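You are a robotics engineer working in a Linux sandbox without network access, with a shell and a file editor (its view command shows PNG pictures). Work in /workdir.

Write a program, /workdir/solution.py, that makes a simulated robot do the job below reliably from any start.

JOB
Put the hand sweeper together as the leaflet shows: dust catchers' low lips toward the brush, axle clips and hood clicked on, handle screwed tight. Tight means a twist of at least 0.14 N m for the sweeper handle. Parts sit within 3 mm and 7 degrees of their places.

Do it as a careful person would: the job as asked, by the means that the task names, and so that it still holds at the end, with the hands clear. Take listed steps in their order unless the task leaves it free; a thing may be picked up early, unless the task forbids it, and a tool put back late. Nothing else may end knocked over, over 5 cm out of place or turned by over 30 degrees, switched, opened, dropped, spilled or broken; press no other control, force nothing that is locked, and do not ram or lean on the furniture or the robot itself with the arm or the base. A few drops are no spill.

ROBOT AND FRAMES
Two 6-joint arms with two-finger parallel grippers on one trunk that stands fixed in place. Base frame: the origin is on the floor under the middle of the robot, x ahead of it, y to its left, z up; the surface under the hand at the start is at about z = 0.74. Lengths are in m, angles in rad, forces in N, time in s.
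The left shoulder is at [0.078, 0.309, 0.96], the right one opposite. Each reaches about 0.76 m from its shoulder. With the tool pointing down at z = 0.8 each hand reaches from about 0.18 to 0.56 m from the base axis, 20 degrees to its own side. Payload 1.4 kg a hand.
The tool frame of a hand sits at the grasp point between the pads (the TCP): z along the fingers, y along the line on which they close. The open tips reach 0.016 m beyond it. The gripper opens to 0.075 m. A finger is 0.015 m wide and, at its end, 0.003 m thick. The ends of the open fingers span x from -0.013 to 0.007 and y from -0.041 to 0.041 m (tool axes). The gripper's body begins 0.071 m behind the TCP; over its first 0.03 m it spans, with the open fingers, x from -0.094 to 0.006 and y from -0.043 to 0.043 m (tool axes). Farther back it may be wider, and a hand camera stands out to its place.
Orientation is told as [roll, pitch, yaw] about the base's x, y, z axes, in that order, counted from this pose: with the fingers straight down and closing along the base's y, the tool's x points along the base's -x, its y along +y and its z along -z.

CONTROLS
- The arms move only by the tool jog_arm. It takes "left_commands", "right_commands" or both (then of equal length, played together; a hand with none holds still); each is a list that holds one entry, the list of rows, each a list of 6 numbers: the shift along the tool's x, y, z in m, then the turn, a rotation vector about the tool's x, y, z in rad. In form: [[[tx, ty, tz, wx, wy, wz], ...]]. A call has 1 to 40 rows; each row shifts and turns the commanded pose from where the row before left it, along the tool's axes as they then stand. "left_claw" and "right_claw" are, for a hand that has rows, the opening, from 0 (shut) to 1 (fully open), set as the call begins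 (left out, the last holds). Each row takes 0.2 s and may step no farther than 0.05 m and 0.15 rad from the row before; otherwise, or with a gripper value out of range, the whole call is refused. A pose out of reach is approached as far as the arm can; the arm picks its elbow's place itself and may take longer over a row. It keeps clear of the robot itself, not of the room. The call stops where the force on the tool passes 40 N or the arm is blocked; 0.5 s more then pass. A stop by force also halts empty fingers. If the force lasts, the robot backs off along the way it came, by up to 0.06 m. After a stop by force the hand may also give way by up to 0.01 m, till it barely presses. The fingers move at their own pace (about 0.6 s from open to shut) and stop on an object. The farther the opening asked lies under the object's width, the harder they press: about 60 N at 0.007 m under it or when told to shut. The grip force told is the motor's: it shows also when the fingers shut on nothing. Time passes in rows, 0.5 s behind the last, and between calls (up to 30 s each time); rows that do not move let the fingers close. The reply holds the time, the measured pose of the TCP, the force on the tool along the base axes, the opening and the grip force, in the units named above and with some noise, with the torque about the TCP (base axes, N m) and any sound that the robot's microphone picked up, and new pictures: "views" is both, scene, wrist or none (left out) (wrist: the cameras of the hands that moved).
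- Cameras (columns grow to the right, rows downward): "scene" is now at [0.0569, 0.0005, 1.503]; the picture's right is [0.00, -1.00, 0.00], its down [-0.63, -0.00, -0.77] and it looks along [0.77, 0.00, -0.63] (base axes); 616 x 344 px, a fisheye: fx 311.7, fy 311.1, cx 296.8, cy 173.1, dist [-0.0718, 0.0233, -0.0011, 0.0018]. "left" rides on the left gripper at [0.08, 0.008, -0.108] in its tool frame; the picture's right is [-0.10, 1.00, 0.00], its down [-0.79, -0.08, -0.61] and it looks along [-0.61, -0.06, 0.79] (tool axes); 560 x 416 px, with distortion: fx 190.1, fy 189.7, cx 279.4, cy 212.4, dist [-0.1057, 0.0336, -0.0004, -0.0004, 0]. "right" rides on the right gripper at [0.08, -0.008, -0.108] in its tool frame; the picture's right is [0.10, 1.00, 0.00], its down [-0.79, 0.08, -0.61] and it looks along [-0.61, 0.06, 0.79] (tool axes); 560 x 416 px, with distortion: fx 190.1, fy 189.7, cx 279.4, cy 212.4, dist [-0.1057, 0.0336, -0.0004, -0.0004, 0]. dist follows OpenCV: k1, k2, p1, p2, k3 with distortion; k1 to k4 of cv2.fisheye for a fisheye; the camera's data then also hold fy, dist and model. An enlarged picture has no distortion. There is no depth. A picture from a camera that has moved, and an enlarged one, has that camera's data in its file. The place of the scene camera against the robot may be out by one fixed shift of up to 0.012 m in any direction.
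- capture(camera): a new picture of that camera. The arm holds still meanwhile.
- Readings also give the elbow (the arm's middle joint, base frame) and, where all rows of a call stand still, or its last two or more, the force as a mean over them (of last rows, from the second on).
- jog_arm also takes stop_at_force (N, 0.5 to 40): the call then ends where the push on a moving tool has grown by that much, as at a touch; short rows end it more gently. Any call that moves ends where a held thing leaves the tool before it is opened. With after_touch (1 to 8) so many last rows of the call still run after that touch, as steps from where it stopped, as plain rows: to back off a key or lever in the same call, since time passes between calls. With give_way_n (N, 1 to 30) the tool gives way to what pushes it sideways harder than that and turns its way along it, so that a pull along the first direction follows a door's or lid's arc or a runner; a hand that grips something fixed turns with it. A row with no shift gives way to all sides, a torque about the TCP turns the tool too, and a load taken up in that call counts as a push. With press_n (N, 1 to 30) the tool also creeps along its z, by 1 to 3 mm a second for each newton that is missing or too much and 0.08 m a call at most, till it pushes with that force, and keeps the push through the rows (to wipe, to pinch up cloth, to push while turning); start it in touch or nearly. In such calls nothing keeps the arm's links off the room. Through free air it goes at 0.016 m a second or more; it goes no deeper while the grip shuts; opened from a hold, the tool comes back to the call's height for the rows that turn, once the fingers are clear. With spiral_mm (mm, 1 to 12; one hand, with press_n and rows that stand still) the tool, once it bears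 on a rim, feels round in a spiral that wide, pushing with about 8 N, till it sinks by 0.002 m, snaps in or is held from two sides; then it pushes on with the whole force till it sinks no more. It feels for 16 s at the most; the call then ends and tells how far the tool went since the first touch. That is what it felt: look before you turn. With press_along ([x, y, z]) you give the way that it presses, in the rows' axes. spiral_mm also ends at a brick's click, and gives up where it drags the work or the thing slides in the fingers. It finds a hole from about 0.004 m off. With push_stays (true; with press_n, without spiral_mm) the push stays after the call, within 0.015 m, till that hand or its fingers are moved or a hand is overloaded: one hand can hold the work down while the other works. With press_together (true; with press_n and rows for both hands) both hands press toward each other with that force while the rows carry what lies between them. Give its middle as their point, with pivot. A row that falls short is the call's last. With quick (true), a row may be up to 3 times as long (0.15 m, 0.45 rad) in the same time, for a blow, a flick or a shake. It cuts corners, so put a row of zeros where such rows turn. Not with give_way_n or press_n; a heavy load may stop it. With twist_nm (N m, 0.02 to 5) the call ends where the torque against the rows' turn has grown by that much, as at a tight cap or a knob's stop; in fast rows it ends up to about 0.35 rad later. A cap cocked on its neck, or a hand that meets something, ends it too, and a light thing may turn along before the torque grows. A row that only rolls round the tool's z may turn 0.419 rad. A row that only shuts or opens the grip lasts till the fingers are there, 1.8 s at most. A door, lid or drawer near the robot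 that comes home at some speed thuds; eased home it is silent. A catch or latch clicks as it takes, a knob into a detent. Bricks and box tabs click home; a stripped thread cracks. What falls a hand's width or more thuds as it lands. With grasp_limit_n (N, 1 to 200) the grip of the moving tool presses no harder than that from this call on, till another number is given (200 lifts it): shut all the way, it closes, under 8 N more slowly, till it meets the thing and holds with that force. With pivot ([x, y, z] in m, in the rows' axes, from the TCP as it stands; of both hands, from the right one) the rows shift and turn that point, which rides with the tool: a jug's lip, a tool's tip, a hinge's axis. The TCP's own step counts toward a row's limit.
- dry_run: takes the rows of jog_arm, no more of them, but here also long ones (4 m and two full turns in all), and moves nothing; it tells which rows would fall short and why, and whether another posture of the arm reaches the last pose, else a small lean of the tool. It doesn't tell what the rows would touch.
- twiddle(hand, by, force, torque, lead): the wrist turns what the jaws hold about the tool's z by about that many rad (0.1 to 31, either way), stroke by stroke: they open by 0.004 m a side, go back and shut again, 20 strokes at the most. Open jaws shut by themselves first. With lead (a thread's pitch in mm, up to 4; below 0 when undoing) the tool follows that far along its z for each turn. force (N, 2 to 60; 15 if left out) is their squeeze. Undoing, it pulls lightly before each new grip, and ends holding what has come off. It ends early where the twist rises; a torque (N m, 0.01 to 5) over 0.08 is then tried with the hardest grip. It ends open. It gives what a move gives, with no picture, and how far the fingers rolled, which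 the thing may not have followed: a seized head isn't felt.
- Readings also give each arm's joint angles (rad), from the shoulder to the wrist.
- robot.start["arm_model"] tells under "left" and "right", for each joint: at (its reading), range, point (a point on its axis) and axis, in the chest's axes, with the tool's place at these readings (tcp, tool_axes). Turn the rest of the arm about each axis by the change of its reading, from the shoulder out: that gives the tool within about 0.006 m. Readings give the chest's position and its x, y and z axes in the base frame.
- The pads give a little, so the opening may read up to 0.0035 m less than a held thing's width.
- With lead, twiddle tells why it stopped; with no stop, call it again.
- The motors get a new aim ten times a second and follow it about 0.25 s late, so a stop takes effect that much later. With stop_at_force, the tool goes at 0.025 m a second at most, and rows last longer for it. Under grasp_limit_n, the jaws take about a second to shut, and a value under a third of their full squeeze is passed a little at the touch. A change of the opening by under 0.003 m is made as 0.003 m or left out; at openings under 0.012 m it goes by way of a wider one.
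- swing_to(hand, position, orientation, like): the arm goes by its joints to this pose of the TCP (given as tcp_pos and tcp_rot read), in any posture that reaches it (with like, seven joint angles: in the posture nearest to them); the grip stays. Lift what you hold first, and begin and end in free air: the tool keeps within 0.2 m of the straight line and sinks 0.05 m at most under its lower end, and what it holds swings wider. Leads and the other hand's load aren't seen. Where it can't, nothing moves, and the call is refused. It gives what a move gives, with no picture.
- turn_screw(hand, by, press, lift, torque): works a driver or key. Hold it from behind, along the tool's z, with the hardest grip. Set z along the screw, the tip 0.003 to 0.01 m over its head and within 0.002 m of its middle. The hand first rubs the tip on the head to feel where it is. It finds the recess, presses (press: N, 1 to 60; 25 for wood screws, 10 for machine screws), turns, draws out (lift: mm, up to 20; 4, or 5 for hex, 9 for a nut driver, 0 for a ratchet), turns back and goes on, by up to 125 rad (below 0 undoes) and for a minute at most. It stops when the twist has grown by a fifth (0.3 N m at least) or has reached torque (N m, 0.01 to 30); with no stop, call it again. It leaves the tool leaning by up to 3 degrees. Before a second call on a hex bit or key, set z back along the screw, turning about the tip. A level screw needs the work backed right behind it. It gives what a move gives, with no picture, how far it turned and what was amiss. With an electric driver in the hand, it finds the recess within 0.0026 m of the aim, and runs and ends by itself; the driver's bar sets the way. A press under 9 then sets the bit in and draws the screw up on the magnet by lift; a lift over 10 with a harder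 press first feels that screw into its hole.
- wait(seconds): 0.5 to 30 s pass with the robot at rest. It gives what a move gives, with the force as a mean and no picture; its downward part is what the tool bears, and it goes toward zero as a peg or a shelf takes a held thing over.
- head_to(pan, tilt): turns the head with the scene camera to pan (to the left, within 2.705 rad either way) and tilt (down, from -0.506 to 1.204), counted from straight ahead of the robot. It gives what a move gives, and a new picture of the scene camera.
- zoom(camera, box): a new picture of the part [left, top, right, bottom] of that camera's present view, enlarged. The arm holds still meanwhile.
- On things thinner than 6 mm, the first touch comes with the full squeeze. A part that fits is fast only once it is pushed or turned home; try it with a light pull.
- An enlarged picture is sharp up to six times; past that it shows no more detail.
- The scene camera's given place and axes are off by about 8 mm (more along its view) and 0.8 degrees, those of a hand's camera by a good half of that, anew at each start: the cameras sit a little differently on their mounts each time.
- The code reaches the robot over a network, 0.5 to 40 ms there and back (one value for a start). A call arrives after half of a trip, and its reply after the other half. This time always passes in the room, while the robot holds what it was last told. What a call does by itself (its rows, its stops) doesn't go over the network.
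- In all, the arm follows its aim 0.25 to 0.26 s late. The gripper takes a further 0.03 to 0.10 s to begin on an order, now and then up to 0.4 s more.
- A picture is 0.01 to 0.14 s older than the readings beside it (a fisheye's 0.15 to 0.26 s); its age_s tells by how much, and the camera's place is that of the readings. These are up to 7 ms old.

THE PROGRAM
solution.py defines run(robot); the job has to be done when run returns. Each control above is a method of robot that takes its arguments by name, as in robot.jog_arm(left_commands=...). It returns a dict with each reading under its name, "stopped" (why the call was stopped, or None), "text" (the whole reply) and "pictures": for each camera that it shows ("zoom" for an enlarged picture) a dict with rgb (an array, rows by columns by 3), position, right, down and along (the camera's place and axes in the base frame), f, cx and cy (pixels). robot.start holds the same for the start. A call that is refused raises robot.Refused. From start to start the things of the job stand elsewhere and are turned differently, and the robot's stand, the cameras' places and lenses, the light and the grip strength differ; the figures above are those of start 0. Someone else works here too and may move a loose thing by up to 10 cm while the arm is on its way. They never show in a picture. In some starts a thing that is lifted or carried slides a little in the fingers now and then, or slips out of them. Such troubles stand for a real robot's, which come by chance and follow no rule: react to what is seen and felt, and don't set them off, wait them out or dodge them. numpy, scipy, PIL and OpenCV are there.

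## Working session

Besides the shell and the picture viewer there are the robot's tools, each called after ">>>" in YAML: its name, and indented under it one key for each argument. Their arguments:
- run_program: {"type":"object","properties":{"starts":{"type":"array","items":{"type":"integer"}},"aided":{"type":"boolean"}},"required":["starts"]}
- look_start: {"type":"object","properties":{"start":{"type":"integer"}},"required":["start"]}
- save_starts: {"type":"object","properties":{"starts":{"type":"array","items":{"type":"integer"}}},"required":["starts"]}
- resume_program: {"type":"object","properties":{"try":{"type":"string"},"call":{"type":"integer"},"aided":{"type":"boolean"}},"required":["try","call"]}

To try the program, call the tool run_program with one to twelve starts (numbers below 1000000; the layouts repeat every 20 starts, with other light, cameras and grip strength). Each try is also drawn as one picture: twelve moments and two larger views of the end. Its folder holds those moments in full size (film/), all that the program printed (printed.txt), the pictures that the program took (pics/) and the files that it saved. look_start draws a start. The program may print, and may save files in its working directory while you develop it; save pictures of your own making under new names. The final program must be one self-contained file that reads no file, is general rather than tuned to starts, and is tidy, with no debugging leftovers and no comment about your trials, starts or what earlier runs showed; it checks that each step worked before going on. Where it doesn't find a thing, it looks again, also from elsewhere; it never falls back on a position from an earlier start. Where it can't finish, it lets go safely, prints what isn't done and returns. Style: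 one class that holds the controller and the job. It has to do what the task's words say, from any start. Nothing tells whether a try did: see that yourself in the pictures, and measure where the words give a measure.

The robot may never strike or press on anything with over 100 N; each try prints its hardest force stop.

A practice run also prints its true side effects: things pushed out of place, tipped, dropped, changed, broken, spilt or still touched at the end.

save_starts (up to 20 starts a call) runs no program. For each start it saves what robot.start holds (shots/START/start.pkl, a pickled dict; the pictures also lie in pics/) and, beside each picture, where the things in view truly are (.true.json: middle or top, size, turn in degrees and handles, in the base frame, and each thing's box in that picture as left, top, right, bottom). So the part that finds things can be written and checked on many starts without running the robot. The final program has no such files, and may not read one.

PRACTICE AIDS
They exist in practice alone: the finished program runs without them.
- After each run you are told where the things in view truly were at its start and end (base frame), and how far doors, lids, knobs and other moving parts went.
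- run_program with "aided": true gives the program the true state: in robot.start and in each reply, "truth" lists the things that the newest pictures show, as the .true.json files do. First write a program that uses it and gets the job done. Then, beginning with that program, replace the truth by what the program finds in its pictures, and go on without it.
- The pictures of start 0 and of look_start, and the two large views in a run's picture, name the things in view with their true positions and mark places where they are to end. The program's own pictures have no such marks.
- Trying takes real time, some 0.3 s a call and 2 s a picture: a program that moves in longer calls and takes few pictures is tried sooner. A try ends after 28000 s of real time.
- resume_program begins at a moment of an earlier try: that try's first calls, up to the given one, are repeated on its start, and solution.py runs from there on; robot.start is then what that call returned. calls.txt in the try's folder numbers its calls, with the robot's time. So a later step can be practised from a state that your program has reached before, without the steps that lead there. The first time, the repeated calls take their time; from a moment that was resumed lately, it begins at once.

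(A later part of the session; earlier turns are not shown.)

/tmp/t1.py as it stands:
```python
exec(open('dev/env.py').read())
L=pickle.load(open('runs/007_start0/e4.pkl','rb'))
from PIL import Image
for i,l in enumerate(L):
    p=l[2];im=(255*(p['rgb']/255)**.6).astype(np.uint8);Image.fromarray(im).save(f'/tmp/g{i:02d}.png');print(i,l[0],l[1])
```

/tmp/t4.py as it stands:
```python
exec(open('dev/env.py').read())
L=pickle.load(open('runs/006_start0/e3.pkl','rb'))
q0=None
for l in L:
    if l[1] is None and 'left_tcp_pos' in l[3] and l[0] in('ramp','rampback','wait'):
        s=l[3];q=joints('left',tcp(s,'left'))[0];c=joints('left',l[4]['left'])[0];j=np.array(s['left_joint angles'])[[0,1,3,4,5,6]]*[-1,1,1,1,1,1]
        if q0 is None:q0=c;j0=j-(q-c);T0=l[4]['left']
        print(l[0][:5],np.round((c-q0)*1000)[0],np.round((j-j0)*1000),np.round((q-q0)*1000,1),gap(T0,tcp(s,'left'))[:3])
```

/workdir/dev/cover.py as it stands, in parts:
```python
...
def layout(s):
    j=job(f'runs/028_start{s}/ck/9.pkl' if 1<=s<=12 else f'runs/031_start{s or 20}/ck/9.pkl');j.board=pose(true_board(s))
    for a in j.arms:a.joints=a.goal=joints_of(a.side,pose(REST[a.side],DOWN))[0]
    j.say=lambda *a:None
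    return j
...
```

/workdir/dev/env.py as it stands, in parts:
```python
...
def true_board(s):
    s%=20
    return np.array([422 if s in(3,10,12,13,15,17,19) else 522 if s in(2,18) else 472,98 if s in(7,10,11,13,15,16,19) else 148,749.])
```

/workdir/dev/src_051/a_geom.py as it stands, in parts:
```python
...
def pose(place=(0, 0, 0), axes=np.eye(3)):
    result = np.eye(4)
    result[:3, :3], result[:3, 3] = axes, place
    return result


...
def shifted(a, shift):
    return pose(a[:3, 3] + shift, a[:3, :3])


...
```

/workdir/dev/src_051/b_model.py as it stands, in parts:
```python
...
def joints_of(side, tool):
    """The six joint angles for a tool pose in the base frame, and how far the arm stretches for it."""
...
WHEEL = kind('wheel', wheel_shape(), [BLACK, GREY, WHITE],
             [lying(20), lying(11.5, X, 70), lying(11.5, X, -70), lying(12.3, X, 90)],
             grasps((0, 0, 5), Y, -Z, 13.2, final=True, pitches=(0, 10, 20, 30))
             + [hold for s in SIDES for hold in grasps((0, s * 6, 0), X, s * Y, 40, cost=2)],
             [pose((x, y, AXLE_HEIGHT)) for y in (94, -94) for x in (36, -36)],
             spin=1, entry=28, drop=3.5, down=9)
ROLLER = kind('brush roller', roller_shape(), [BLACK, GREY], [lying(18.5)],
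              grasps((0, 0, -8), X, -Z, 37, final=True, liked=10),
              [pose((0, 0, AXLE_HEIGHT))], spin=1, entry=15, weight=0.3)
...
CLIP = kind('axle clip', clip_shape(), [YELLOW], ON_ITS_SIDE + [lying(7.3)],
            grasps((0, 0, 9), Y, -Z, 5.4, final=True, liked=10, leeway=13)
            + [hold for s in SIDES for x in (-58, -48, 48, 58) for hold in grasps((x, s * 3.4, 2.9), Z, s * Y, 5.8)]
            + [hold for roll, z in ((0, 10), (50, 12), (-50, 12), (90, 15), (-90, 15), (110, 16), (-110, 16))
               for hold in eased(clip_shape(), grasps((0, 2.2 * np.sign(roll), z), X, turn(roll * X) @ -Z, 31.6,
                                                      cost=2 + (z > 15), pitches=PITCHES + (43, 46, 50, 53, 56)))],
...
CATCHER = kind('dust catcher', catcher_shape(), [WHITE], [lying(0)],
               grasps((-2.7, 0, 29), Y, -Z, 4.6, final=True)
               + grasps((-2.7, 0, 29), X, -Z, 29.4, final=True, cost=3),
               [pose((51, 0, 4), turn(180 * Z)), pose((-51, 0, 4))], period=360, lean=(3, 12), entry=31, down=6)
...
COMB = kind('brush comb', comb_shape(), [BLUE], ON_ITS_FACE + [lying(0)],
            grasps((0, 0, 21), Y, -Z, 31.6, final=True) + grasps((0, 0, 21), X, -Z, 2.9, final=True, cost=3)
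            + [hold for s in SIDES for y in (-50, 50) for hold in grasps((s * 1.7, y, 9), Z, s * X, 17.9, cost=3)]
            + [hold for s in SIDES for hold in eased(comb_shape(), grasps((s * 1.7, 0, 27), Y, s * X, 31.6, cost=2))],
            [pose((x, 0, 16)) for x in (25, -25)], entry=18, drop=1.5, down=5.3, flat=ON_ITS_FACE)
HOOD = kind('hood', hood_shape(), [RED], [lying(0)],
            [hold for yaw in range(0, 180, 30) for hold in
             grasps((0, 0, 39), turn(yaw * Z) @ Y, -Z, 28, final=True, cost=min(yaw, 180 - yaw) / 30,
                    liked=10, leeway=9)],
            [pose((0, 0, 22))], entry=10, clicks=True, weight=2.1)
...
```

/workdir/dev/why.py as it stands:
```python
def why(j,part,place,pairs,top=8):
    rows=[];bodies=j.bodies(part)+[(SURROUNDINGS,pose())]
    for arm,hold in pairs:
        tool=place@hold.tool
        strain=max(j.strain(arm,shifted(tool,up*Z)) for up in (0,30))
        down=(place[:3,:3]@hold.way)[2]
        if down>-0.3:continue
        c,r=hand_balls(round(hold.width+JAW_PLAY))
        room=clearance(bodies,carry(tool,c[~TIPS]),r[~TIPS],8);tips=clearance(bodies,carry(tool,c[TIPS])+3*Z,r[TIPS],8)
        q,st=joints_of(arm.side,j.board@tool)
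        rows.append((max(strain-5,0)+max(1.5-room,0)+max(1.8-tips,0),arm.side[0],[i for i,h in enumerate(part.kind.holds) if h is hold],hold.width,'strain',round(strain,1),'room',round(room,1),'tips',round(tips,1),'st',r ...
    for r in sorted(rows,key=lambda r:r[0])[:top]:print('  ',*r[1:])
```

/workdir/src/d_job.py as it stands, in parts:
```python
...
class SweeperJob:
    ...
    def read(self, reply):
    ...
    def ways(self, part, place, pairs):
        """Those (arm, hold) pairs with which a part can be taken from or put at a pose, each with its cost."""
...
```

```bash
cd /workdir && cat dev/harness.py dev/t1.py dev/t4.py; cat dev/cover.py dev/sum.sh dev/lg.sh
```

```text
# ================= development harness
import os, pickle, sys, time
np.set_printoptions(precision=2, suppress=True, linewidth=200)
KINDS = {k.name: k for k in (WHEEL, ROLLER, CLIP, CATCHER, COMB, HOOD, HANDLE)}


def draw(view, bodies, others=(), sc=1, spacing=4, im=None, col=(0, 255, 0)):
    if im is None:
        im = (255 * (view.rgb / 255) ** .7).astype(np.uint8)
        im = np.ascontiguousarray(cv2.resize(im, None, fx=sc, fy=sc, interpolation=cv2.INTER_CUBIC)[:, :, ::-1])
    if bodies:
        s = edge_samples(view, bodies, list(others), spacing, most=6000)
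        for u in s.pixels: cv2.circle(im, tuple(((u + .5) * sc * 16 - 8).astype(int)), 8, col, -1, cv2.LINE_8, 4)
    return im


class Counted:
    KNOWN = None
    def __init__(s, robot, n=0):
        s._r, s.n, s.start, s.Refused, s.t, s.trace = robot, n, robot.start, robot.Refused, 0, []
        s.truth = robot.start.get('truth')
    def __getattr__(s, name):
        def call(**kw):
            s.n += 1
            r = getattr(s._r, name)(**kw)
            s.t = r.get('time_s', s.t)
            s.truth = r.get('truth') or s.truth
            s.last = r
            odd = {k: v for k, v in r.items() if v and k not in ('text', 'pictures', 'truth', 'time_s') and not k.startswith(('left_', 'right_', 'chest', 'head')) and 'joints allow' not in k and not k.startswith(('stops so', 'stopped in'))}; odd.pop('stops so far', 0)
            extra = [l for l in r.get('text', '').split('\n') if l.strip() and not l.startswith(('left', 'right', 'chest', 'head', 'time_s', 'heard'))]
            extra = [l for l in extra if not l.startswith(('mean', 'stopped', 'stops so'))]; extra = [l for l in extra if 'stops so far' not in l]
            if extra and name not in ('zoom', 'capture', 'head_to'): print(f'      #{s.n} {name} TEXT', extra, file=LOG)
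            if odd: print(f'      #{s.n} {name}', odd, file=LOG)
            return r
        return call


class Saver(pickle.Pickler):
    def persistent_id(s, o):
        for k in KINDS.values():
            if o is k: return ('kind', k.name)
            if o is k.form: return ('form', k.name)
            if type(o) is SimpleNamespace and hasattr(o, 'way') and any(h is o for h in k.holds):
                for i, h in enumerate(k.holds):
                    if h is o: return ('hold', k.name, i)
            if type(o) is np.ndarray and o.shape == (4, 4):
                for i, g in enumerate(k.goals):
                    if g is o: return ('goal', k.name, i)


class Loader(pickle.Unpickler):
    def persistent_load(s, p):
        k = KINDS[p[1]]
        return k if p[0] == 'kind' else k.form if p[0] == 'form' else k.holds[p[2]] if p[0] == 'hold' else k.goals[p[2]]


def eul(T): return np.r_[T[:3, 3], Rotation.from_matrix(T[:3, :3]).as_euler('xyz', degrees=True)]


class GiveUp(Exception): pass


class Dev(SweeperJob):
    pending = None
    def __init__(s, robot, resume=None):
        os.makedirs('ov', exist_ok=True); os.makedirs('ck', exist_ok=True)
        if resume:
            s.__dict__.update(Loader(open(resume, 'rb')).load())
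            s.ground.form, s.frame.form = board_shape(), frame_shape()
            for a in s.arms: a.__dict__.setdefault('push', 0); a.__dict__.setdefault('unsure', False); a.__dict__.setdefault('unseen', 0); a.__dict__.setdefault('astray', False)
            for p in s.parts: p.failed = collections.Counter(); p.__dict__.setdefault('awkward', False); p.__dict__.setdefault('home', None); p.__dict__.setdefault('drags', 0)
            for a in s.arms:
                a.__dict__.setdefault('play', 0)
                if hasattr(a, 'hold'): a.hold.__dict__.setdefault('onward', [])
            s.robot = Counted(robot, int(os.path.basename(resume)[:-4]))
        else:
            super().__init__(Counted(robot))
            for a in s.arms: a.lens.rgb = None
    def say(s, *a): print(f'#{s.robot.n} t{s.robot.t:.0f}', *a, file=LOG, flush=True)
    def checkpoint(s, tag=''):
        s.flush()
        Saver(open(f'ck/{s.robot.n}.pkl', 'wb')).dump({k: v for k, v in s.__dict__.items() if k not in ('robot', 'pending')})
        s.say('== checkpoint', tag)
    def flush(s):
        if s.pending:
            n, v = s.pending; s.pending = None
            B = s.bodies(); H = s.hands()
            im = draw(v, B[:2], B[2:] + H, sc=1.3, spacing=7)
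            im = draw(v, B[2:], B[:2] + H, sc=1.3, im=im, col=(255, 0, 255))
            im = draw(v, H, B, sc=1.3, im=im, col=(255, 255, 0), spacing=7)
            cv2.putText(im, str(n), (4, 18), 0, .6, (255, 255, 255), 2)
            cv2.imwrite(f'ov/{n:04d}.jpg', im, [1, 88])
            pickle.dump(dict(view=SimpleNamespace(**{**vars(v), 'hidden_by': [], 'rgb': cv2.imencode('.jpg', v.rgb.astype(np.uint8), [1, 97])[1]}), hands=[(a.opening, s.where(a)) for a in s.arms], frame=s.frame.pose,
                             parts=[(p.kind.name, p.pose) for p in s.parts]), open(f'ov/{n:04d}.pkl', 'wb'))
    def picture(s, *a, **k):
        if sys._getframe(1).f_code.co_name == 'look' and len(a) == 1: return super().picture(*a, **k)
        s.flush(); v = super().picture(*a, **k); s.pending = (s.robot.n, v); return v
    def send(s, arm, aims, opening=None, **k):
        s.flush()
        try: super().send(arm, aims, opening, **k)
        finally:
            s.robot.trace.append((s.robot.n, arm.side, len(aims), arm.goal, arm.joints, arm.lead, arm.lags, joints_of(arm.side, arm.aim)[0], arm.force, arm.opening, s.robot.last.get(arm.side + '_wrist_torque')))
            if VERBOSE > 1: s.say('   send', arm.side, len(aims), 'op', round(arm.opening, 1), 'miss', gap(tool_of(arm.side, arm.goal), tool_of(arm.side, arm.joints)), 'F', arm.force)
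    def find_mount(s, arm):
        super().find_mount(arm); s.pending = None
        s.say('mount', arm.side, FITS[-1], screw_of(inverse(arm.told_mount) @ arm.mount))
    def look(s, arm, *a, **k):
        FITS.clear(); b = s.where(arm); v = super().look(arm, *a, **k)
        if VERBOSE: s.say(' look' if v.sure else ' look UNSURE', arm.side, FITS, 'at', s.where(arm)[:3, 3], 'surprise', gap(b, s.where(arm)))
        return v
    def refit(s, view, part, *a):
        FITS.clear(); b = part.pose; r = super().refit(view, part, *a)
        if VERBOSE: s.say('  refit', part.kind.name, FITS, eul(part.pose), 'by', gap(b, part.pose))
        return r
    def find_again(s, view, part):
        FITS.clear(); b = part.pose
        try: super().find_again(view, part)
        finally: s.say('  find', part.kind.name, FITS, None if part.pose is None else eul(part.pose))
    def refit_frame(s, view):
        super().refit_frame(view)
        if VERBOSE: s.say('  frame', eul(s.frame.pose))
    def refit_load(s, view, arm, *a):
        FITS.clear(); b = arm.load.pose; r = super().refit_load(view, arm, *a)
        if VERBOSE: s.say('  load', FITS, 'in frame', eul(inverse(s.frame.pose) @ arm.load.pose), 'by', gap(b, arm.load.pose), 'op', round(arm.opening, 1))
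        return r
    def pick(s, arm, part, hold):
        s.say('PICK', arm.side, part.kind.name, eul(part.pose), 'tool', eul(part.pose @ hold.tool @ pose(axes=DOWN))[3:])
        return super().pick(arm, part, hold)
    def drag(s, arm, part, hold, place):
        s.say('PULL', arm.side, part.kind.name, eul(part.pose), 'tool', eul(part.pose @ hold.tool @ pose(axes=DOWN)), hold.stroke, 'to', eul(place))
        return super().drag(arm, part, hold, place)
    def let_go(s, arm, *a):
        if arm.load: s.say(' LET GO at', eul(inverse(s.frame.pose) @ arm.load.pose), 'F', arm.force)
        super().let_go(arm, *a)
    def plan(s, part, goal):
        t = time.process_time(); r = super().plan(part, goal)
        s.say('plan', part.kind.name, r and (round(r.cost, 1), r.first.arm.side, r.then, eul(r.place)), 'cpu', round(time.process_time() - t, 1)); return r
    def recover(s):
        s.flush(); s.checkpoint('recover'); super().recover()
    def insist(s, step, *d):
        def logged(*d):
            try: return step(*d)
            except Setback as e:
                s.say('SETBACK', e); s.setbacks = getattr(s, 'setbacks', 0) + 1
                if s.setbacks > MAXSET: raise GiveUp()
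                raise
        super().insist(logged, *d); s.checkpoint(d[0].name if d and hasattr(d[0], 'name') else '')
    def spot_missing(s, views):
        lost = [p for p in s.parts if p.pose is None]; FITS.clear(); super().spot_missing(views)
        s.say('spotted', [(p.kind.name, None if p.pose is None else eul(p.pose)) for p in lost])
    def swing(s, arm, tool, yaws, pace):
        super().swing(arm, tool, yaws, pace); s.say(' swing', arm.side, yaws[0], yaws[-1], 'twist', arm.twist, 'F', arm.force, 'op', round(arm.opening, 1), s.robot.last[arm.side + '_finger_force'])
    def press(s, arm):
        s.say(' PRESS from', eul(inverse(s.frame.pose) @ arm.load.pose)); n = len(s.robot.trace)
        try: return super().press(arm)
        finally: s.say(' pressed', [t[8].round().tolist() for t in s.robot.trace[n:]], eul(inverse(s.frame.pose) @ arm.load.pose))
    def glide(s, arm, place):
        super().glide(arm, place); s.gl.append(gap(place, arm.load.pose)[:3].round(1).tolist())
    def fit_in(s, arm, place):
        s.gl = []; b = gap(place, arm.load.pose)
        r = super().fit_in(arm, place)
        s.say(' SUNK' if r else ' CAUGHT', arm.load.kind.name, arm.side[0], round(math.degrees(math.acos(-s.where(arm)[2, 2]))), 'from', b.round(1), 'to', gap(place, arm.load.pose).round(1), 'push', arm.push, s.gl)
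        return r
    def check_seat(s, arm, part):
        try: super().check_seat(arm, part)
        finally: s.say('  seat', part.kind.name, FITS[-2:])
    def grip(s, arm, part, hold, place):
        s.say(' GRIP miss', screw_of(inverse(place @ hold.tool) @ s.where(arm))); super().grip(arm, part, hold, place)
    def guarded(s, f):
        import traceback
        try: f()
        except GiveUp: print('gave up')
        except Exception: traceback.print_exc(file=LOG); print('CRASH', traceback.format_exc().split('\n')[-2][:150])
        s.finish()
    def finish(s):
        s.flush(); pickle.dump(s.robot.trace, open('trace.pkl', 'wb'))
        s.say('cpu', round(time.process_time()), 'offsets', [np.degrees(a.offsets) for a in s.arms], 'board', eul(s.board), 'lags', [(a.lags * 1e3).round().tolist() for a in s.arms])


FITS = []
LOG = open('log.txt', 'a')
VERBOSE = 1
MAXSET = 6
_wide = wide_fit
_fp = fit_part
def fit_part(view, kind, place, *a):
    f = _fp(view, kind, place, *a)
    if sys._getframe(1).f_code.co_name == 'hand_over': print('      handover fit', round(f.share, 2), f.count, screw_of(inverse(place) @ f.pose), file=LOG)
    return f
def wide_fit(*a, **k):
    f = _wide(*a, **k); FITS.append((round(float(f.share), 2), f.count)); return f
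def run(robot):
    j=Dev(robot);j.guarded(j.run)

# drop injection: each kind is dropped once, right after its first lift
class Drop(Dev):
    dropped = ()
    def pick(s, arm, part, hold):
        if part.kind.name in s.dropped: return super().pick(arm, part, hold)
        s.say('PICK (to drop)', arm.side, part.kind.name)
        s.close_in(arm, part, hold); part.home = part.pose; s.grip(arm, part, hold, part.pose); s.dropped += (part.kind.name,)
        s.shift(arm, 30 * Z)
        s.set_jaws(arm, hold.width + 3.5, 2); s.set_jaws(arm, 0)
        s.say('DROPPED', part.kind.name, 'opening', round(arm.opening, 1))
        raise Setback('dropped')
    def tell(s, name):
        t = s.robot.truth
        try: s.say('TRUTH', [(np.round(np.array(t['centre']) * 1000 - s.board[:3, 3]).tolist(), t['yaw'], t['tilt']) for t in (t['things'] if isinstance(t, dict) else t) if name.split()[-1] in t['name']])
        except Exception as e: s.say('TRUTH?', e)
    def search(s):
        lost = [p.kind.name for p in s.parts if p.pose is None]
        try: super().search()
        finally:
            for name in set(lost): s.tell(name)
def run(robot):
    j = Drop(robot); out = []
    def f():
        j.insist(j.get_ready)
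        for sort, goals in ((WHEEL, WHEEL.goals[:1]), (ROLLER, ROLLER.goals), (CATCHER, CATCHER.goals[:1]), (COMB, COMB.goals[:1]), (HOOD, HOOD.goals), (HANDLE, HANDLE.goals)):
            j.setbacks = 2
            try:
                j.insist(j.step, sort, goals[0]); out.append(sort.name + ' ok')
            except (GiveUp, Setback) as e:
                out.append(sort.name + ' FAILED'); j.say('FAILED', sort.name)
                for p in j.parts:
                    if p.pose is None: p.pose = pose((2000, 2000, 0)); p.goal = pose()
                for a in j.arms:
                    if a.load:
                        try: j.set_down(a)
                        except Setback: j.let_go(a, 20)
                    j.park(a)
                if sort is HOOD: break
    def step(sort, goal):
        if not hasattr(j, 'one') or j.parts[j.one].kind is not sort:
            j.one = next(i for i, p in enumerate(j.parts) if p.kind is sort and (p.pose is None or p.pose[0, 3] > -100 or sort is not CATCHER))
        part = j.parts[j.one]; hidden = [p for p in j.parts if p.kind is sort and p is not part]
        j.__class__.only = id(part)
        return j.advance(sort, goal)
    _plan = Drop.plan
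    Drop.plan = lambda s, part, goal: _plan(s, part, goal) if id(part) == Drop.only else None
    Drop.step = lambda s, sort, goal: step(sort, goal)
    j.guarded(f); print(out)
exec(open('/workdir/dev/off.py').read());exec(open('/workdir/dev/why.py').read())
def layout(s):
    j=job(f'runs/028_start{s}/ck/9.pkl' if 1<=s<=12 else f'runs/031_start{s or 20}/ck/9.pkl');j.board=pose(true_board(s))
    for a in j.arms:a.joints=a.goal=joints_of(a.side,pose(REST[a.side],DOWN))[0]
    j.say=lambda *a:None
    return j
def simulate(j,sorts=LEAFLET,talk=True):
    out=[];ok=True
    for sort in LEAFLET:
        for goal in sort.goals:
            if any(p.goal is goal for p in j.parts):continue
            if sort not in sorts:
                p=next(p for p in j.parts if p.kind is sort and p.goal is None);p.goal=goal;p.pose=j.frame.pose@goal;continue
            txt=''
            for step in range(9):
                loose=[a.load for a in j.arms if a.load] or [p for p in j.parts if p.kind is sort and p.goal is None]
                routes=[(r,p) for p in loose[:2] for r in [j.plan(p,goal)] if r]
                if not routes:
                    txt+=' NONE';ok=False
                    if talk:
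                        for p in loose:print('   no route',sort.name,eul(p.pose));why(j,p,p.pose,[(a,h) for a in j.arms for h in sort.holds],3)
                    p=loose[0];p.goal=goal;p.pose=j.frame.pose@goal
                    for a in j.arms:a.load=None
                    break
                r,p=min(routes,key=lambda x:x[0].cost);a=r.first.arm
                if r.then=='drag':
                    h=r.first.hold;txt+=f' PULL{a.side[0]}({r.cost:.0f},{eul(p.pose@h.tool@pose(axes=DOWN)).round()},{h.stroke.round()})';p.pose=r.place;p.drags+=1;txt+=f'{eul(p.pose).round()}'
                elif a.load is None:
                    p.pose=r.first.place;a.load=p;a.hold=r.first.hold;a.grip=inverse(a.hold.tool);p.stands=False;txt+=f' {a.side[0]}{a.hold.width:g}({r.cost:.0f})'
                elif r.then=='pass':
                    t=r.taker.arm;t.load=p;t.hold=r.taker.hold;t.grip=inverse(t.hold.tool);a.load=None;txt+=f'>{t.side[0]}{t.hold.width:g}'
                elif r.then=='lay':p.pose=r.place;a.load=None;txt+=' lay'
                else:p.goal=goal;p.pose=j.frame.pose@goal;a.load=None;break
            else:txt+=' LOOP';ok=False
            out.append(sort.name.split()[-1][:4]+txt)
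    return ok,' | '.join(out)
if __name__=='__main__' and len(sys.argv)>1 and sys.argv[1]!='lib':
    for s in eval(sys.argv[1]):
        t=time.time();j=layout(s);ok,txt=simulate(j,eval(sys.argv[2]) if len(sys.argv)>2 else LEAFLET);print(s,txt,f'{time.time()-t:.0f}s',flush=True)
#!/bin/sh
for d in /workdir/runs/$1*; do echo "== $(basename $d)"; grep "SETBACK\|CAUGHT\|JIGGLE\|'stopped'\|thud\|crack\|rror\|TEXT" $d/log.txt | sed 's/array//g; s/  */ /g; s/\[ /[/g' | cut -c1-${2:-130} | head -${3:-25}; grep -v '^ \|^$' $d/printed.txt | tail -1 | cut -c1-200; done
#!/bin/sh
# lg.sh RUN_start [from to] [width]
awk -v a=${2:-0} -v b=${3:-99999} '{n=$1; sub("#","",n); if(n+0>=a && n+0<=b) print}' /workdir/runs/$1/log.txt | sed 's/array//g; s/np.float64//g; s/  */ /g; s/\[ /[/g' | cut -c1-${4:-170}
```

```bash
cd /workdir && sed -n 190,216p runs/051_start1009/calls.txt | tr '\n' ';'; echo; sed -n 235,262p runs/051_start1014/calls.txt | tr '\n' ';'; echo;  sed -n 420,445p runs/051_start1018/calls.txt | tr '\n' ';'; echo; ls runs/051_start1009/pics | head -8; python3 - <<'E'
for s,n in ((1009,210),(1014,255),(1018,439)):
    L=open(f'/workdir/runs/051_start{s}/calls.txt').read().split('\n')
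    k=0;out=[]
    for l in L:
        p=l.split()
        if len(p)>=4 and p[0].isdigit():
            if p[3] in('zoom','capture','head_to'):
                k+=1
                if abs(int(p[0])-n)<25: out.append((int(p[0]),k))
    print(s,out)
E
```

```text
190 292.0 s jog_arm;191 292.1 s zoom;192 293.8 s jog_arm;193 293.8 s zoom;194 295.6 s jog_arm;195 295.6 s zoom;196 297.4 s jog_arm;197 298.1 s jog_arm;198 299.2 s jog_arm;199 300.4 s jog_arm;200 301.5 s jog_arm;201 302.7 s jog_arm;202 303.8 s jog_arm;203 305.2 s jog_arm;204 306.6 s jog_arm;205 308.8 s jog_arm;206 309.6 s jog_arm;207 311.1 s jog_arm;208 313.1 s jog_arm;209 319.1 s jog_arm;210 319.8 s swing_to;211 320.6 s swing_to;212 325.1 s jog_arm;213 325.1 s zoom;214 327.3 s jog_arm;215 328.1 s jog_arm;216 328.8 s jog_arm;
235 407.7 s jog_arm;236 407.7 s zoom;237 410.3 s jog_arm;238 410.3 s zoom;239 413.0 s jog_arm;240 413.8 s jog_arm;241 414.5 s jog_arm;242 415.2 s jog_arm;243 416.0 s jog_arm;244 416.8 s jog_arm;245 417.9 s jog_arm;246 419.1 s jog_arm;247 420.2 s jog_arm;248 421.4 s jog_arm;249 422.5 s jog_arm;250 423.7 s jog_arm;251 425.1 s jog_arm;252 425.9 s jog_arm;253 427.0 s jog_arm;254 429.0 s jog_arm;255 429.9 s swing_to;256 434.6 s jog_arm;257 435.4 s swing_to;258 437.8 s jog_arm;259 437.8 s zoom;260 454.1 s jog_arm;261 454.8 s jog_arm;262 455.6 s jog_arm;
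420 715.3 s jog_arm;421 715.3 s zoom;422 717.3 s jog_arm;423 717.3 s zoom;424 719.2 s jog_arm;425 720.3 s jog_arm;426 721.5 s jog_arm;427 722.6 s jog_arm;428 723.8 s jog_arm;429 724.9 s jog_arm;430 725.8 s jog_arm;431 726.9 s jog_arm;432 727.8 s jog_arm;433 728.8 s jog_arm;434 730.1 s jog_arm;435 730.9 s jog_arm;436 732.9 s jog_arm;437 734.8 s jog_arm;438 739.4 s jog_arm;439 740.2 s swing_to;440 740.9 s swing_to;441 744.6 s jog_arm;442 744.6 s zoom;443 744.9 s capture;444 747.2 s jog_arm;445 747.3 s zoom;
000_left.json
000_left.png
000_right.json
000_right.png
000_scene.json
000_scene.png
004_scene.json
004_scene.png
1009 [(189, 52), (191, 53), (193, 54), (195, 55), (213, 56), (217, 57), (221, 58), (225, 59), (226, 60), (232, 61), (234, 62)]
1014 [(234, 59), (236, 60), (238, 61), (259, 62), (263, 63), (269, 64), (271, 65), (273, 66)]
1018 [(419, 104), (421, 105), (423, 106), (442, 107), (443, 108), (445, 109), (449, 110), (451, 111), (453, 112), (463, 113)]
```

```bash
cd /workdir && nproc && diff -r src dev/src_051 && echo src-same; (for s in $(seq 1 20); do echo $s; done) | xargs -P 8 -I{} sh -c 'timeout 500 python3 dev/cover.py "[{}]" > /tmp/cov_before_{}.txt 2>&1'; for s in $(seq 1 20); do cut -c1-330 /tmp/cov_before_$s.txt; done
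```

```text
2
src-same
1 whee l13.2(0) | whee l13.2(0) | whee l13.2(1) | whee l13.2(0) | roll l37(0) | clip r31.6(15) lay l5.4(0) | clip r5.4(11) | catc l29.4(13) | catc l4.6(0) | comb l31.6(2) | comb l31.6(3) | hood l28(2) | hand r26.8(0) 133s
2 whee l13.2(1) | whee l13.2(0) | whee l13.2(2) | whee l13.2(1) | roll l37(1) | clip l31.6(17) lay l5.4(1) | clip PULLr(34,[ 159. -238.   17.  -46.  -23.   88.],[-71.   0.   0.])[  90. -238.    5.  -96.    0.  104.] r31.6(24)>l5.4 | catc l29.4(18) lay l4.6(2) | catc l4.6(0) | comb l31.6(3) | comb l31.6(6) | hood l28(10) | hand r
3 whee l13.2(0) | whee l13.2(0) | whee l13.2(3) | whee l13.2(0) | roll l37(0) | clip r31.6(12)>l5.4 | clip r5.8(11)>l5.4 | catc l29.4(6) | catc l4.6(0) | comb l31.6(1) | comb l31.6(2) | hood l28(0) | hand r26.8(0) 34s
4 whee l13.2(0) | whee l13.2(0) | whee l13.2(1) | whee l13.2(0) | roll l37(0) | clip r5.8(8)>l5.4 | clip r31.6(13)>l5.4 | catc l4.6(1) | catc l29.4(6) | comb l31.6(2) | comb l31.6(3) | hood l28(2) | hand r26.8(0) 30s
5 whee l13.2(0) | whee l13.2(0) | whee l13.2(1) | whee l13.2(0) | roll l37(0) | clip r5.8(9)>l5.4 | clip r5.8(11)>l5.4 | catc l4.6(1) | catc l4.6(0) | comb l31.6(2) | comb l31.6(3) | hood l28(2) | hand r26.8(0) 31s
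6 whee l13.2(0) | whee l13.2(0) | whee l13.2(1) | whee l13.2(0) | roll l37(0) | clip l5.8(23) lay r5.8(9)>l5.4 | clip r5.4(11) | catc l29.4(13) | catc l4.6(0) | comb l31.6(2) | comb l31.6(3) | hood l28(2) | hand r26.8(0) 134s
7 whee l13.2(0) | whee l13.2(0) | whee l13.2(2) | whee l13.2(0) | roll l37(1) | clip r5.4(11) lay l5.4(1) | clip r5.8(15)>l5.4 | catc l29.4(13) | catc l4.6(0) | comb l31.6(6) | comb r31.6(3) | hood l28(2) | hand r26.8(0) 47s
8 whee l13.2(0) | whee l13.2(0) | whee l13.2(1) | whee l13.2(0) | roll l37(0) | clip PULLr(33,[  69. -231.   20.    0.  -20.   24.],[-59. -34.   0.])[  62. -271.    5.  -96.    0.  174.] r5.8(11)>l5.4 | clip PULLr(39,[ 143. -175.   18.   38.  -20.  -40.],[-68.   0.   0.])[ 110. -124.    5.   97.    0.   45.] r5.8(17)>l5.4 | catc
9 whee l13.2(0) | whee l13.2(0) | whee l13.2(1) | whee l13.2(0) | roll l37(0) | clip PULLr(32,[ 119. -269.   20.   -0.  -32.   19.],[-68.   0.   0.])[  95. -235.    5.   96.    0.   30.] r5.8(11)>l5.4 | clip r5.4(11) | catc l29.4(13) | catc l4.6(0) | comb l31.6(2) | comb l31.6(3) | hood l28(2) | hand r26.8(0) 121s
10 whee l13.2(0) | whee l13.2(0) | whee l13.2(3) | whee l13.2(0) | roll l37(1) | clip r5.8(9)>l5.4 | clip r5.4(1) | catc l29.4(7) | catc l4.6(0) | comb l31.6(3) | comb r31.6(2) | hood l28(0) | hand r26.8(0) 26s
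11 whee l13.2(0) | whee l13.2(0) | whee l13.2(2) | whee l13.2(0) | roll l37(1) | clip r5.4(10) lay l5.4(0) | clip r5.8(13)>l5.4 | catc l29.4(13) | catc l4.6(0) | comb l31.6(6) | comb r31.6(3) | hood l28(2) | hand r26.8(0) 45s
12 whee l13.2(0) | whee l13.2(0) | whee l13.2(3) | whee l13.2(0) | roll l37(0) | clip PULLl(27,[-177. -155.   20.    0.   10.  -84.],[56.  0.  0.])[ -93. -158.    5.  -96.    0.   90.] r5.8(9)>l5.4 | clip r5.4(9) | catc l29.4(6) | catc l4.6(0) | comb l31.6(1) | comb l31.6(2) | hood l28(0) | hand r26.8(0) 101s
13 whee l13.2(0) | whee l13.2(0) | whee l13.2(3) | whee l13.2(0) | roll l37(1) | clip r5.8(11)>l5.4 | clip r5.4(1) | catc l4.6(0) | catc l4.6(0) | comb l31.6(3) | comb r31.6(2) | hood l28(2) | hand r26.8(0) 34s
14 whee l13.2(0) | whee l13.2(0) | whee l13.2(1) | whee l13.2(0) | roll l37(0) | clip r31.6(13)>l5.4 | clip l31.6(18) lay l5.4(1) | catc l4.6(1) | catc l4.6(0) | comb l31.6(2) | comb l31.6(3) | hood l28(2) | hand r26.8(0) 53s
15 whee l13.2(0) | whee l13.2(0) | whee l13.2(3) | whee l13.2(0) | roll l37(1) | clip r5.8(9)>l5.4 | clip r31.6(15)>l5.4 | catc l29.4(7) | catc l4.6(18) lay l29.4(6) | comb l31.6(3) | comb r31.6(2) | hood l28(0) | hand r26.8(0) 36s
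16 whee l13.2(0) | whee l13.2(0) | whee l13.2(2) | whee l13.2(0) | roll l37(1) | clip r5.8(10)>l5.4 | clip r5.8(12)>l5.4 | catc l29.4(13) | catc l4.6(0) | comb l31.6(6) | comb r31.6(3) | hood l28(13) | hand r26.8(0) 22s
17 whee l13.2(0) | whee l13.2(0) | whee l13.2(3) | whee l13.2(0) | roll l37(0) | clip r5.8(9)>l5.4 | clip r5.4(10) | catc l4.6(6) | catc l4.6(0) | comb l31.6(1) | comb l31.6(2) | hood l28(0) | hand r26.8(0) 40s
18 whee l13.2(1) | whee l13.2(0) | whee l13.2(2) | whee l13.2(1) | roll l37(1) | clip r31.6(17) lay l5.4(1) | clip PULLr(45,[ 181. -189.   16.  -54.  -25.   95.],[-71.   0.   0.])[  93. -196.    5.   97.    0.  104.] r31.6(29)>l5.4 | catc l29.4(18) lay l4.6(2) | catc l4.6(0) | comb l31.6(3) | comb l31.6(6) | hood l28(10) | hand 
19 whee l13.2(0) | whee l13.2(0) | whee l13.2(3) | whee l13.2(0) | roll l37(1) | clip r5.8(9)>l5.4 | clip r5.4(1) | catc l29.4(7) | catc l4.6(0) | comb l31.6(3) | comb r31.6(2) | hood l28(1) | hand r26.8(0) 25s
20 whee l13.2(0) | whee l13.2(0) | whee l13.2(1) | whee l13.2(0) | roll l37(0) | clip r5.8(11)>l5.4 | clip r31.6(14)>l5.4 | catc l4.6(1) | catc l4.6(0) | comb l31.6(2) | comb l31.6(3) | hood l28(2) | hand r26.8(0) 21s
```

```bash
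cd /workdir && cat > dev/wr.py <<'E'
import sys;sys.argv=['x','lib']
exec(open('/workdir/dev/cover.py').read())
for s in range(1,21):
    j=layout(s);out=[]
    for sort in (WHEEL,ROLLER,CLIP,CATCHER,COMB,HOOD):
        for goal in sort.goals:
            p=next(p for p in j.parts if p.kind is sort and p.goal is None)
            pairs=[(a,h) for a in j.arms for h in sort.holds if h.final]
            for q in j.parts:
                if q.goal is None and q is not p and q.pose is not None and not q.stands:q.keep=q.pose;q.pose=None
            place=shifted(j.frame.pose@goal,sort.drop*Z)
            ends=[e for tw in sort.twins[:2 if sort.spin is None else None] for e in j.ways(p,place@tw,pairs)]
            r=[]
            for e in ends:
                t=shifted(e.place@e.hold.tool,(sort.entry+10)*Z)
                r.append((round(e.cost,1),e.arm.side[0],e.hold.width,round(float(joints_of(e.arm.side,j.board@t)[0][3]),2)))
            r.sort()
            if sort is CATCHER: out.append([x for x in r if x[2]>20][:2]+[x for x in r if x[2]<20][:1])
            p.goal=goal;p.pose=j.frame.pose@goal
    print(s,true_board(s)[:2],[round(a.offsets[3],3) for a in j.arms],out,flush=True)
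E
timeout 550 python3 dev/wr.py | sed 's/np.float64//g'
```

```text
1 [472. 148.] [(0.0), (0.0)] [[(8.2, 'l', 29.4, 1.33), (8.6, 'l', 29.4, 1.38), (0.4, 'l', 4.6, 0.75)], [(3.0, 'l', 29.4, 1.1), (3.0, 'l', 29.4, 1.18), (0.0, 'l', 4.6, 0.81)]]
2 [522. 148.] [(0.0), (0.0)] [[(1.0, 'l', 4.6, 0.55)], [(3.0, 'l', 29.4, 1.25), (3.0, 'l', 29.4, 1.34), (0.0, 'l', 4.6, 0.92)]]
3 [422. 148.] [(0.0), (0.0)] [[(3.0, 'l', 29.4, 1.28), (3.4, 'l', 29.4, 1.2), (0.0, 'l', 4.6, 0.94)], [(3.0, 'l', 29.4, 0.98), (3.0, 'l', 29.4, 1.07), (0.0, 'l', 4.6, 0.74)]]
4 [472. 148.] [(0.0), (0.0)] [[(8.2, 'l', 29.4, 1.33), (8.6, 'l', 29.4, 1.38), (0.4, 'l', 4.6, 0.75)], [(3.0, 'l', 29.4, 1.1), (3.0, 'l', 29.4, 1.18), (0.0, 'l', 4.6, 0.81)]]
5 [472. 148.] [(0.0), (0.0)] [[(8.2, 'l', 29.4, 1.33), (8.6, 'l', 29.4, 1.38), (0.4, 'l', 4.6, 0.75)], [(3.0, 'l', 29.4, 1.1), (3.0, 'l', 29.4, 1.18), (0.0, 'l', 4.6, 0.81)]]
6 [472. 148.] [(0.0), (0.0)] [[(8.2, 'l', 29.4, 1.33), (8.6, 'l', 29.4, 1.38), (0.4, 'l', 4.6, 0.75)], [(3.0, 'l', 29.4, 1.1), (3.0, 'l', 29.4, 1.18), (0.0, 'l', 4.6, 0.81)]]
7 [472.  98.] [(0.0), (0.0)] [[(8.1, 'l', 29.4, 1.22), (9.7, 'l', 29.4, 1.32), (0.4, 'l', 4.6, 0.84)], [(3.0, 'l', 29.4, 1.1), (3.0, 'l', 29.4, 1.22), (0.0, 'l', 4.6, 0.88)]]
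8 [472. 148.] [(0.0), (0.0)] [[(8.2, 'l', 29.4, 1.33), (8.6, 'l', 29.4, 1.38), (0.4, 'l', 4.6, 0.75)], [(3.0, 'l', 29.4, 1.1), (3.0, 'l', 29.4, 1.18), (0.0, 'l', 4.6, 0.81)]]
9 [472. 148.] [(0.0), (0.0)] [[(8.2, 'l', 29.4, 1.33), (8.6, 'l', 29.4, 1.38), (0.4, 'l', 4.6, 0.75)], [(3.0, 'l', 29.4, 1.1), (3.0, 'l', 29.4, 1.18), (0.0, 'l', 4.6, 0.81)]]
10 [422.  98.] [(0.0), (0.0)] [[(3.4, 'l', 29.4, 1.18), (3.7, 'l', 29.4, 1.3), (0.0, 'l', 4.6, 1.01)], [(3.0, 'l', 29.4, 0.98), (3.0, 'l', 29.4, 1.1), (0.0, 'l', 4.6, 0.8)]]
11 [472.  98.] [(0.0), (0.0)] [[(8.1, 'l', 29.4, 1.22), (9.7, 'l', 29.4, 1.32), (0.4, 'l', 4.6, 0.84)], [(3.0, 'l', 29.4, 1.1), (3.0, 'l', 29.4, 1.22), (0.0, 'l', 4.6, 0.88)]]
12 [422. 148.] [(0.0), (0.0)] [[(3.0, 'l', 29.4, 1.28), (3.4, 'l', 29.4, 1.2), (0.0, 'l', 4.6, 0.94)], [(3.0, 'l', 29.4, 0.98), (3.0, 'l', 29.4, 1.07), (0.0, 'l', 4.6, 0.74)]]
13 [422.  98.] [(0.0), (0.0)] [[(3.4, 'l', 29.4, 1.18), (3.7, 'l', 29.4, 1.3), (0.0, 'l', 4.6, 1.01)], [(3.0, 'l', 29.4, 0.98), (3.0, 'l', 29.4, 1.1), (0.0, 'l', 4.6, 0.8)]]
14 [472. 148.] [(0.0), (0.0)] [[(8.2, 'l', 29.4, 1.33), (8.6, 'l', 29.4, 1.38), (0.4, 'l', 4.6, 0.75)], [(3.0, 'l', 29.4, 1.1), (3.0, 'l', 29.4, 1.18), (0.0, 'l', 4.6, 0.81)]]
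15 [422.  98.] [(0.0), (0.0)] [[(3.4, 'l', 29.4, 1.18), (3.7, 'l', 29.4, 1.3), (0.0, 'l', 4.6, 1.01)], [(3.0, 'l', 29.4, 0.98), (3.0, 'l', 29.4, 1.1), (0.0, 'l', 4.6, 0.8)]]
16 [472.  98.] [(0.0), (0.0)] [[(8.1, 'l', 29.4, 1.22), (9.7, 'l', 29.4, 1.32), (0.4, 'l', 4.6, 0.84)], [(3.0, 'l', 29.4, 1.1), (3.0, 'l', 29.4, 1.22), (0.0, 'l', 4.6, 0.88)]]
17 [422. 148.] [(0.0), (0.0)] [[(3.0, 'l', 29.4, 1.28), (3.4, 'l', 29.4, 1.2), (0.0, 'l', 4.6, 0.94)], [(3.0, 'l', 29.4, 0.98), (3.0, 'l', 29.4, 1.07), (0.0, 'l', 4.6, 0.74)]]
18 [522. 148.] [(0.0), (0.0)] [[(1.0, 'l', 4.6, 0.55)], [(3.0, 'l', 29.4, 1.25), (3.0, 'l', 29.4, 1.34), (0.0, 'l', 4.6, 0.92)]]
19 [422.  98.] [(0.0), (0.0)] [[(3.4, 'l', 29.4, 1.18), (3.7, 'l', 29.4, 1.3), (0.0, 'l', 4.6, 1.01)], [(3.0, 'l', 29.4, 0.98), (3.0, 'l', 29.4, 1.1), (0.0, 'l', 4.6, 0.8)]]
20 [472. 148.] [(0.0), (0.0)] [[(8.2, 'l', 29.4, 1.33), (8.6, 'l', 29.4, 1.38), (0.4, 'l', 4.6, 0.75)], [(3.0, 'l', 29.4, 1.1), (3.0, 'l', 29.4, 1.18), (0.0, 'l', 4.6, 0.81)]]
```

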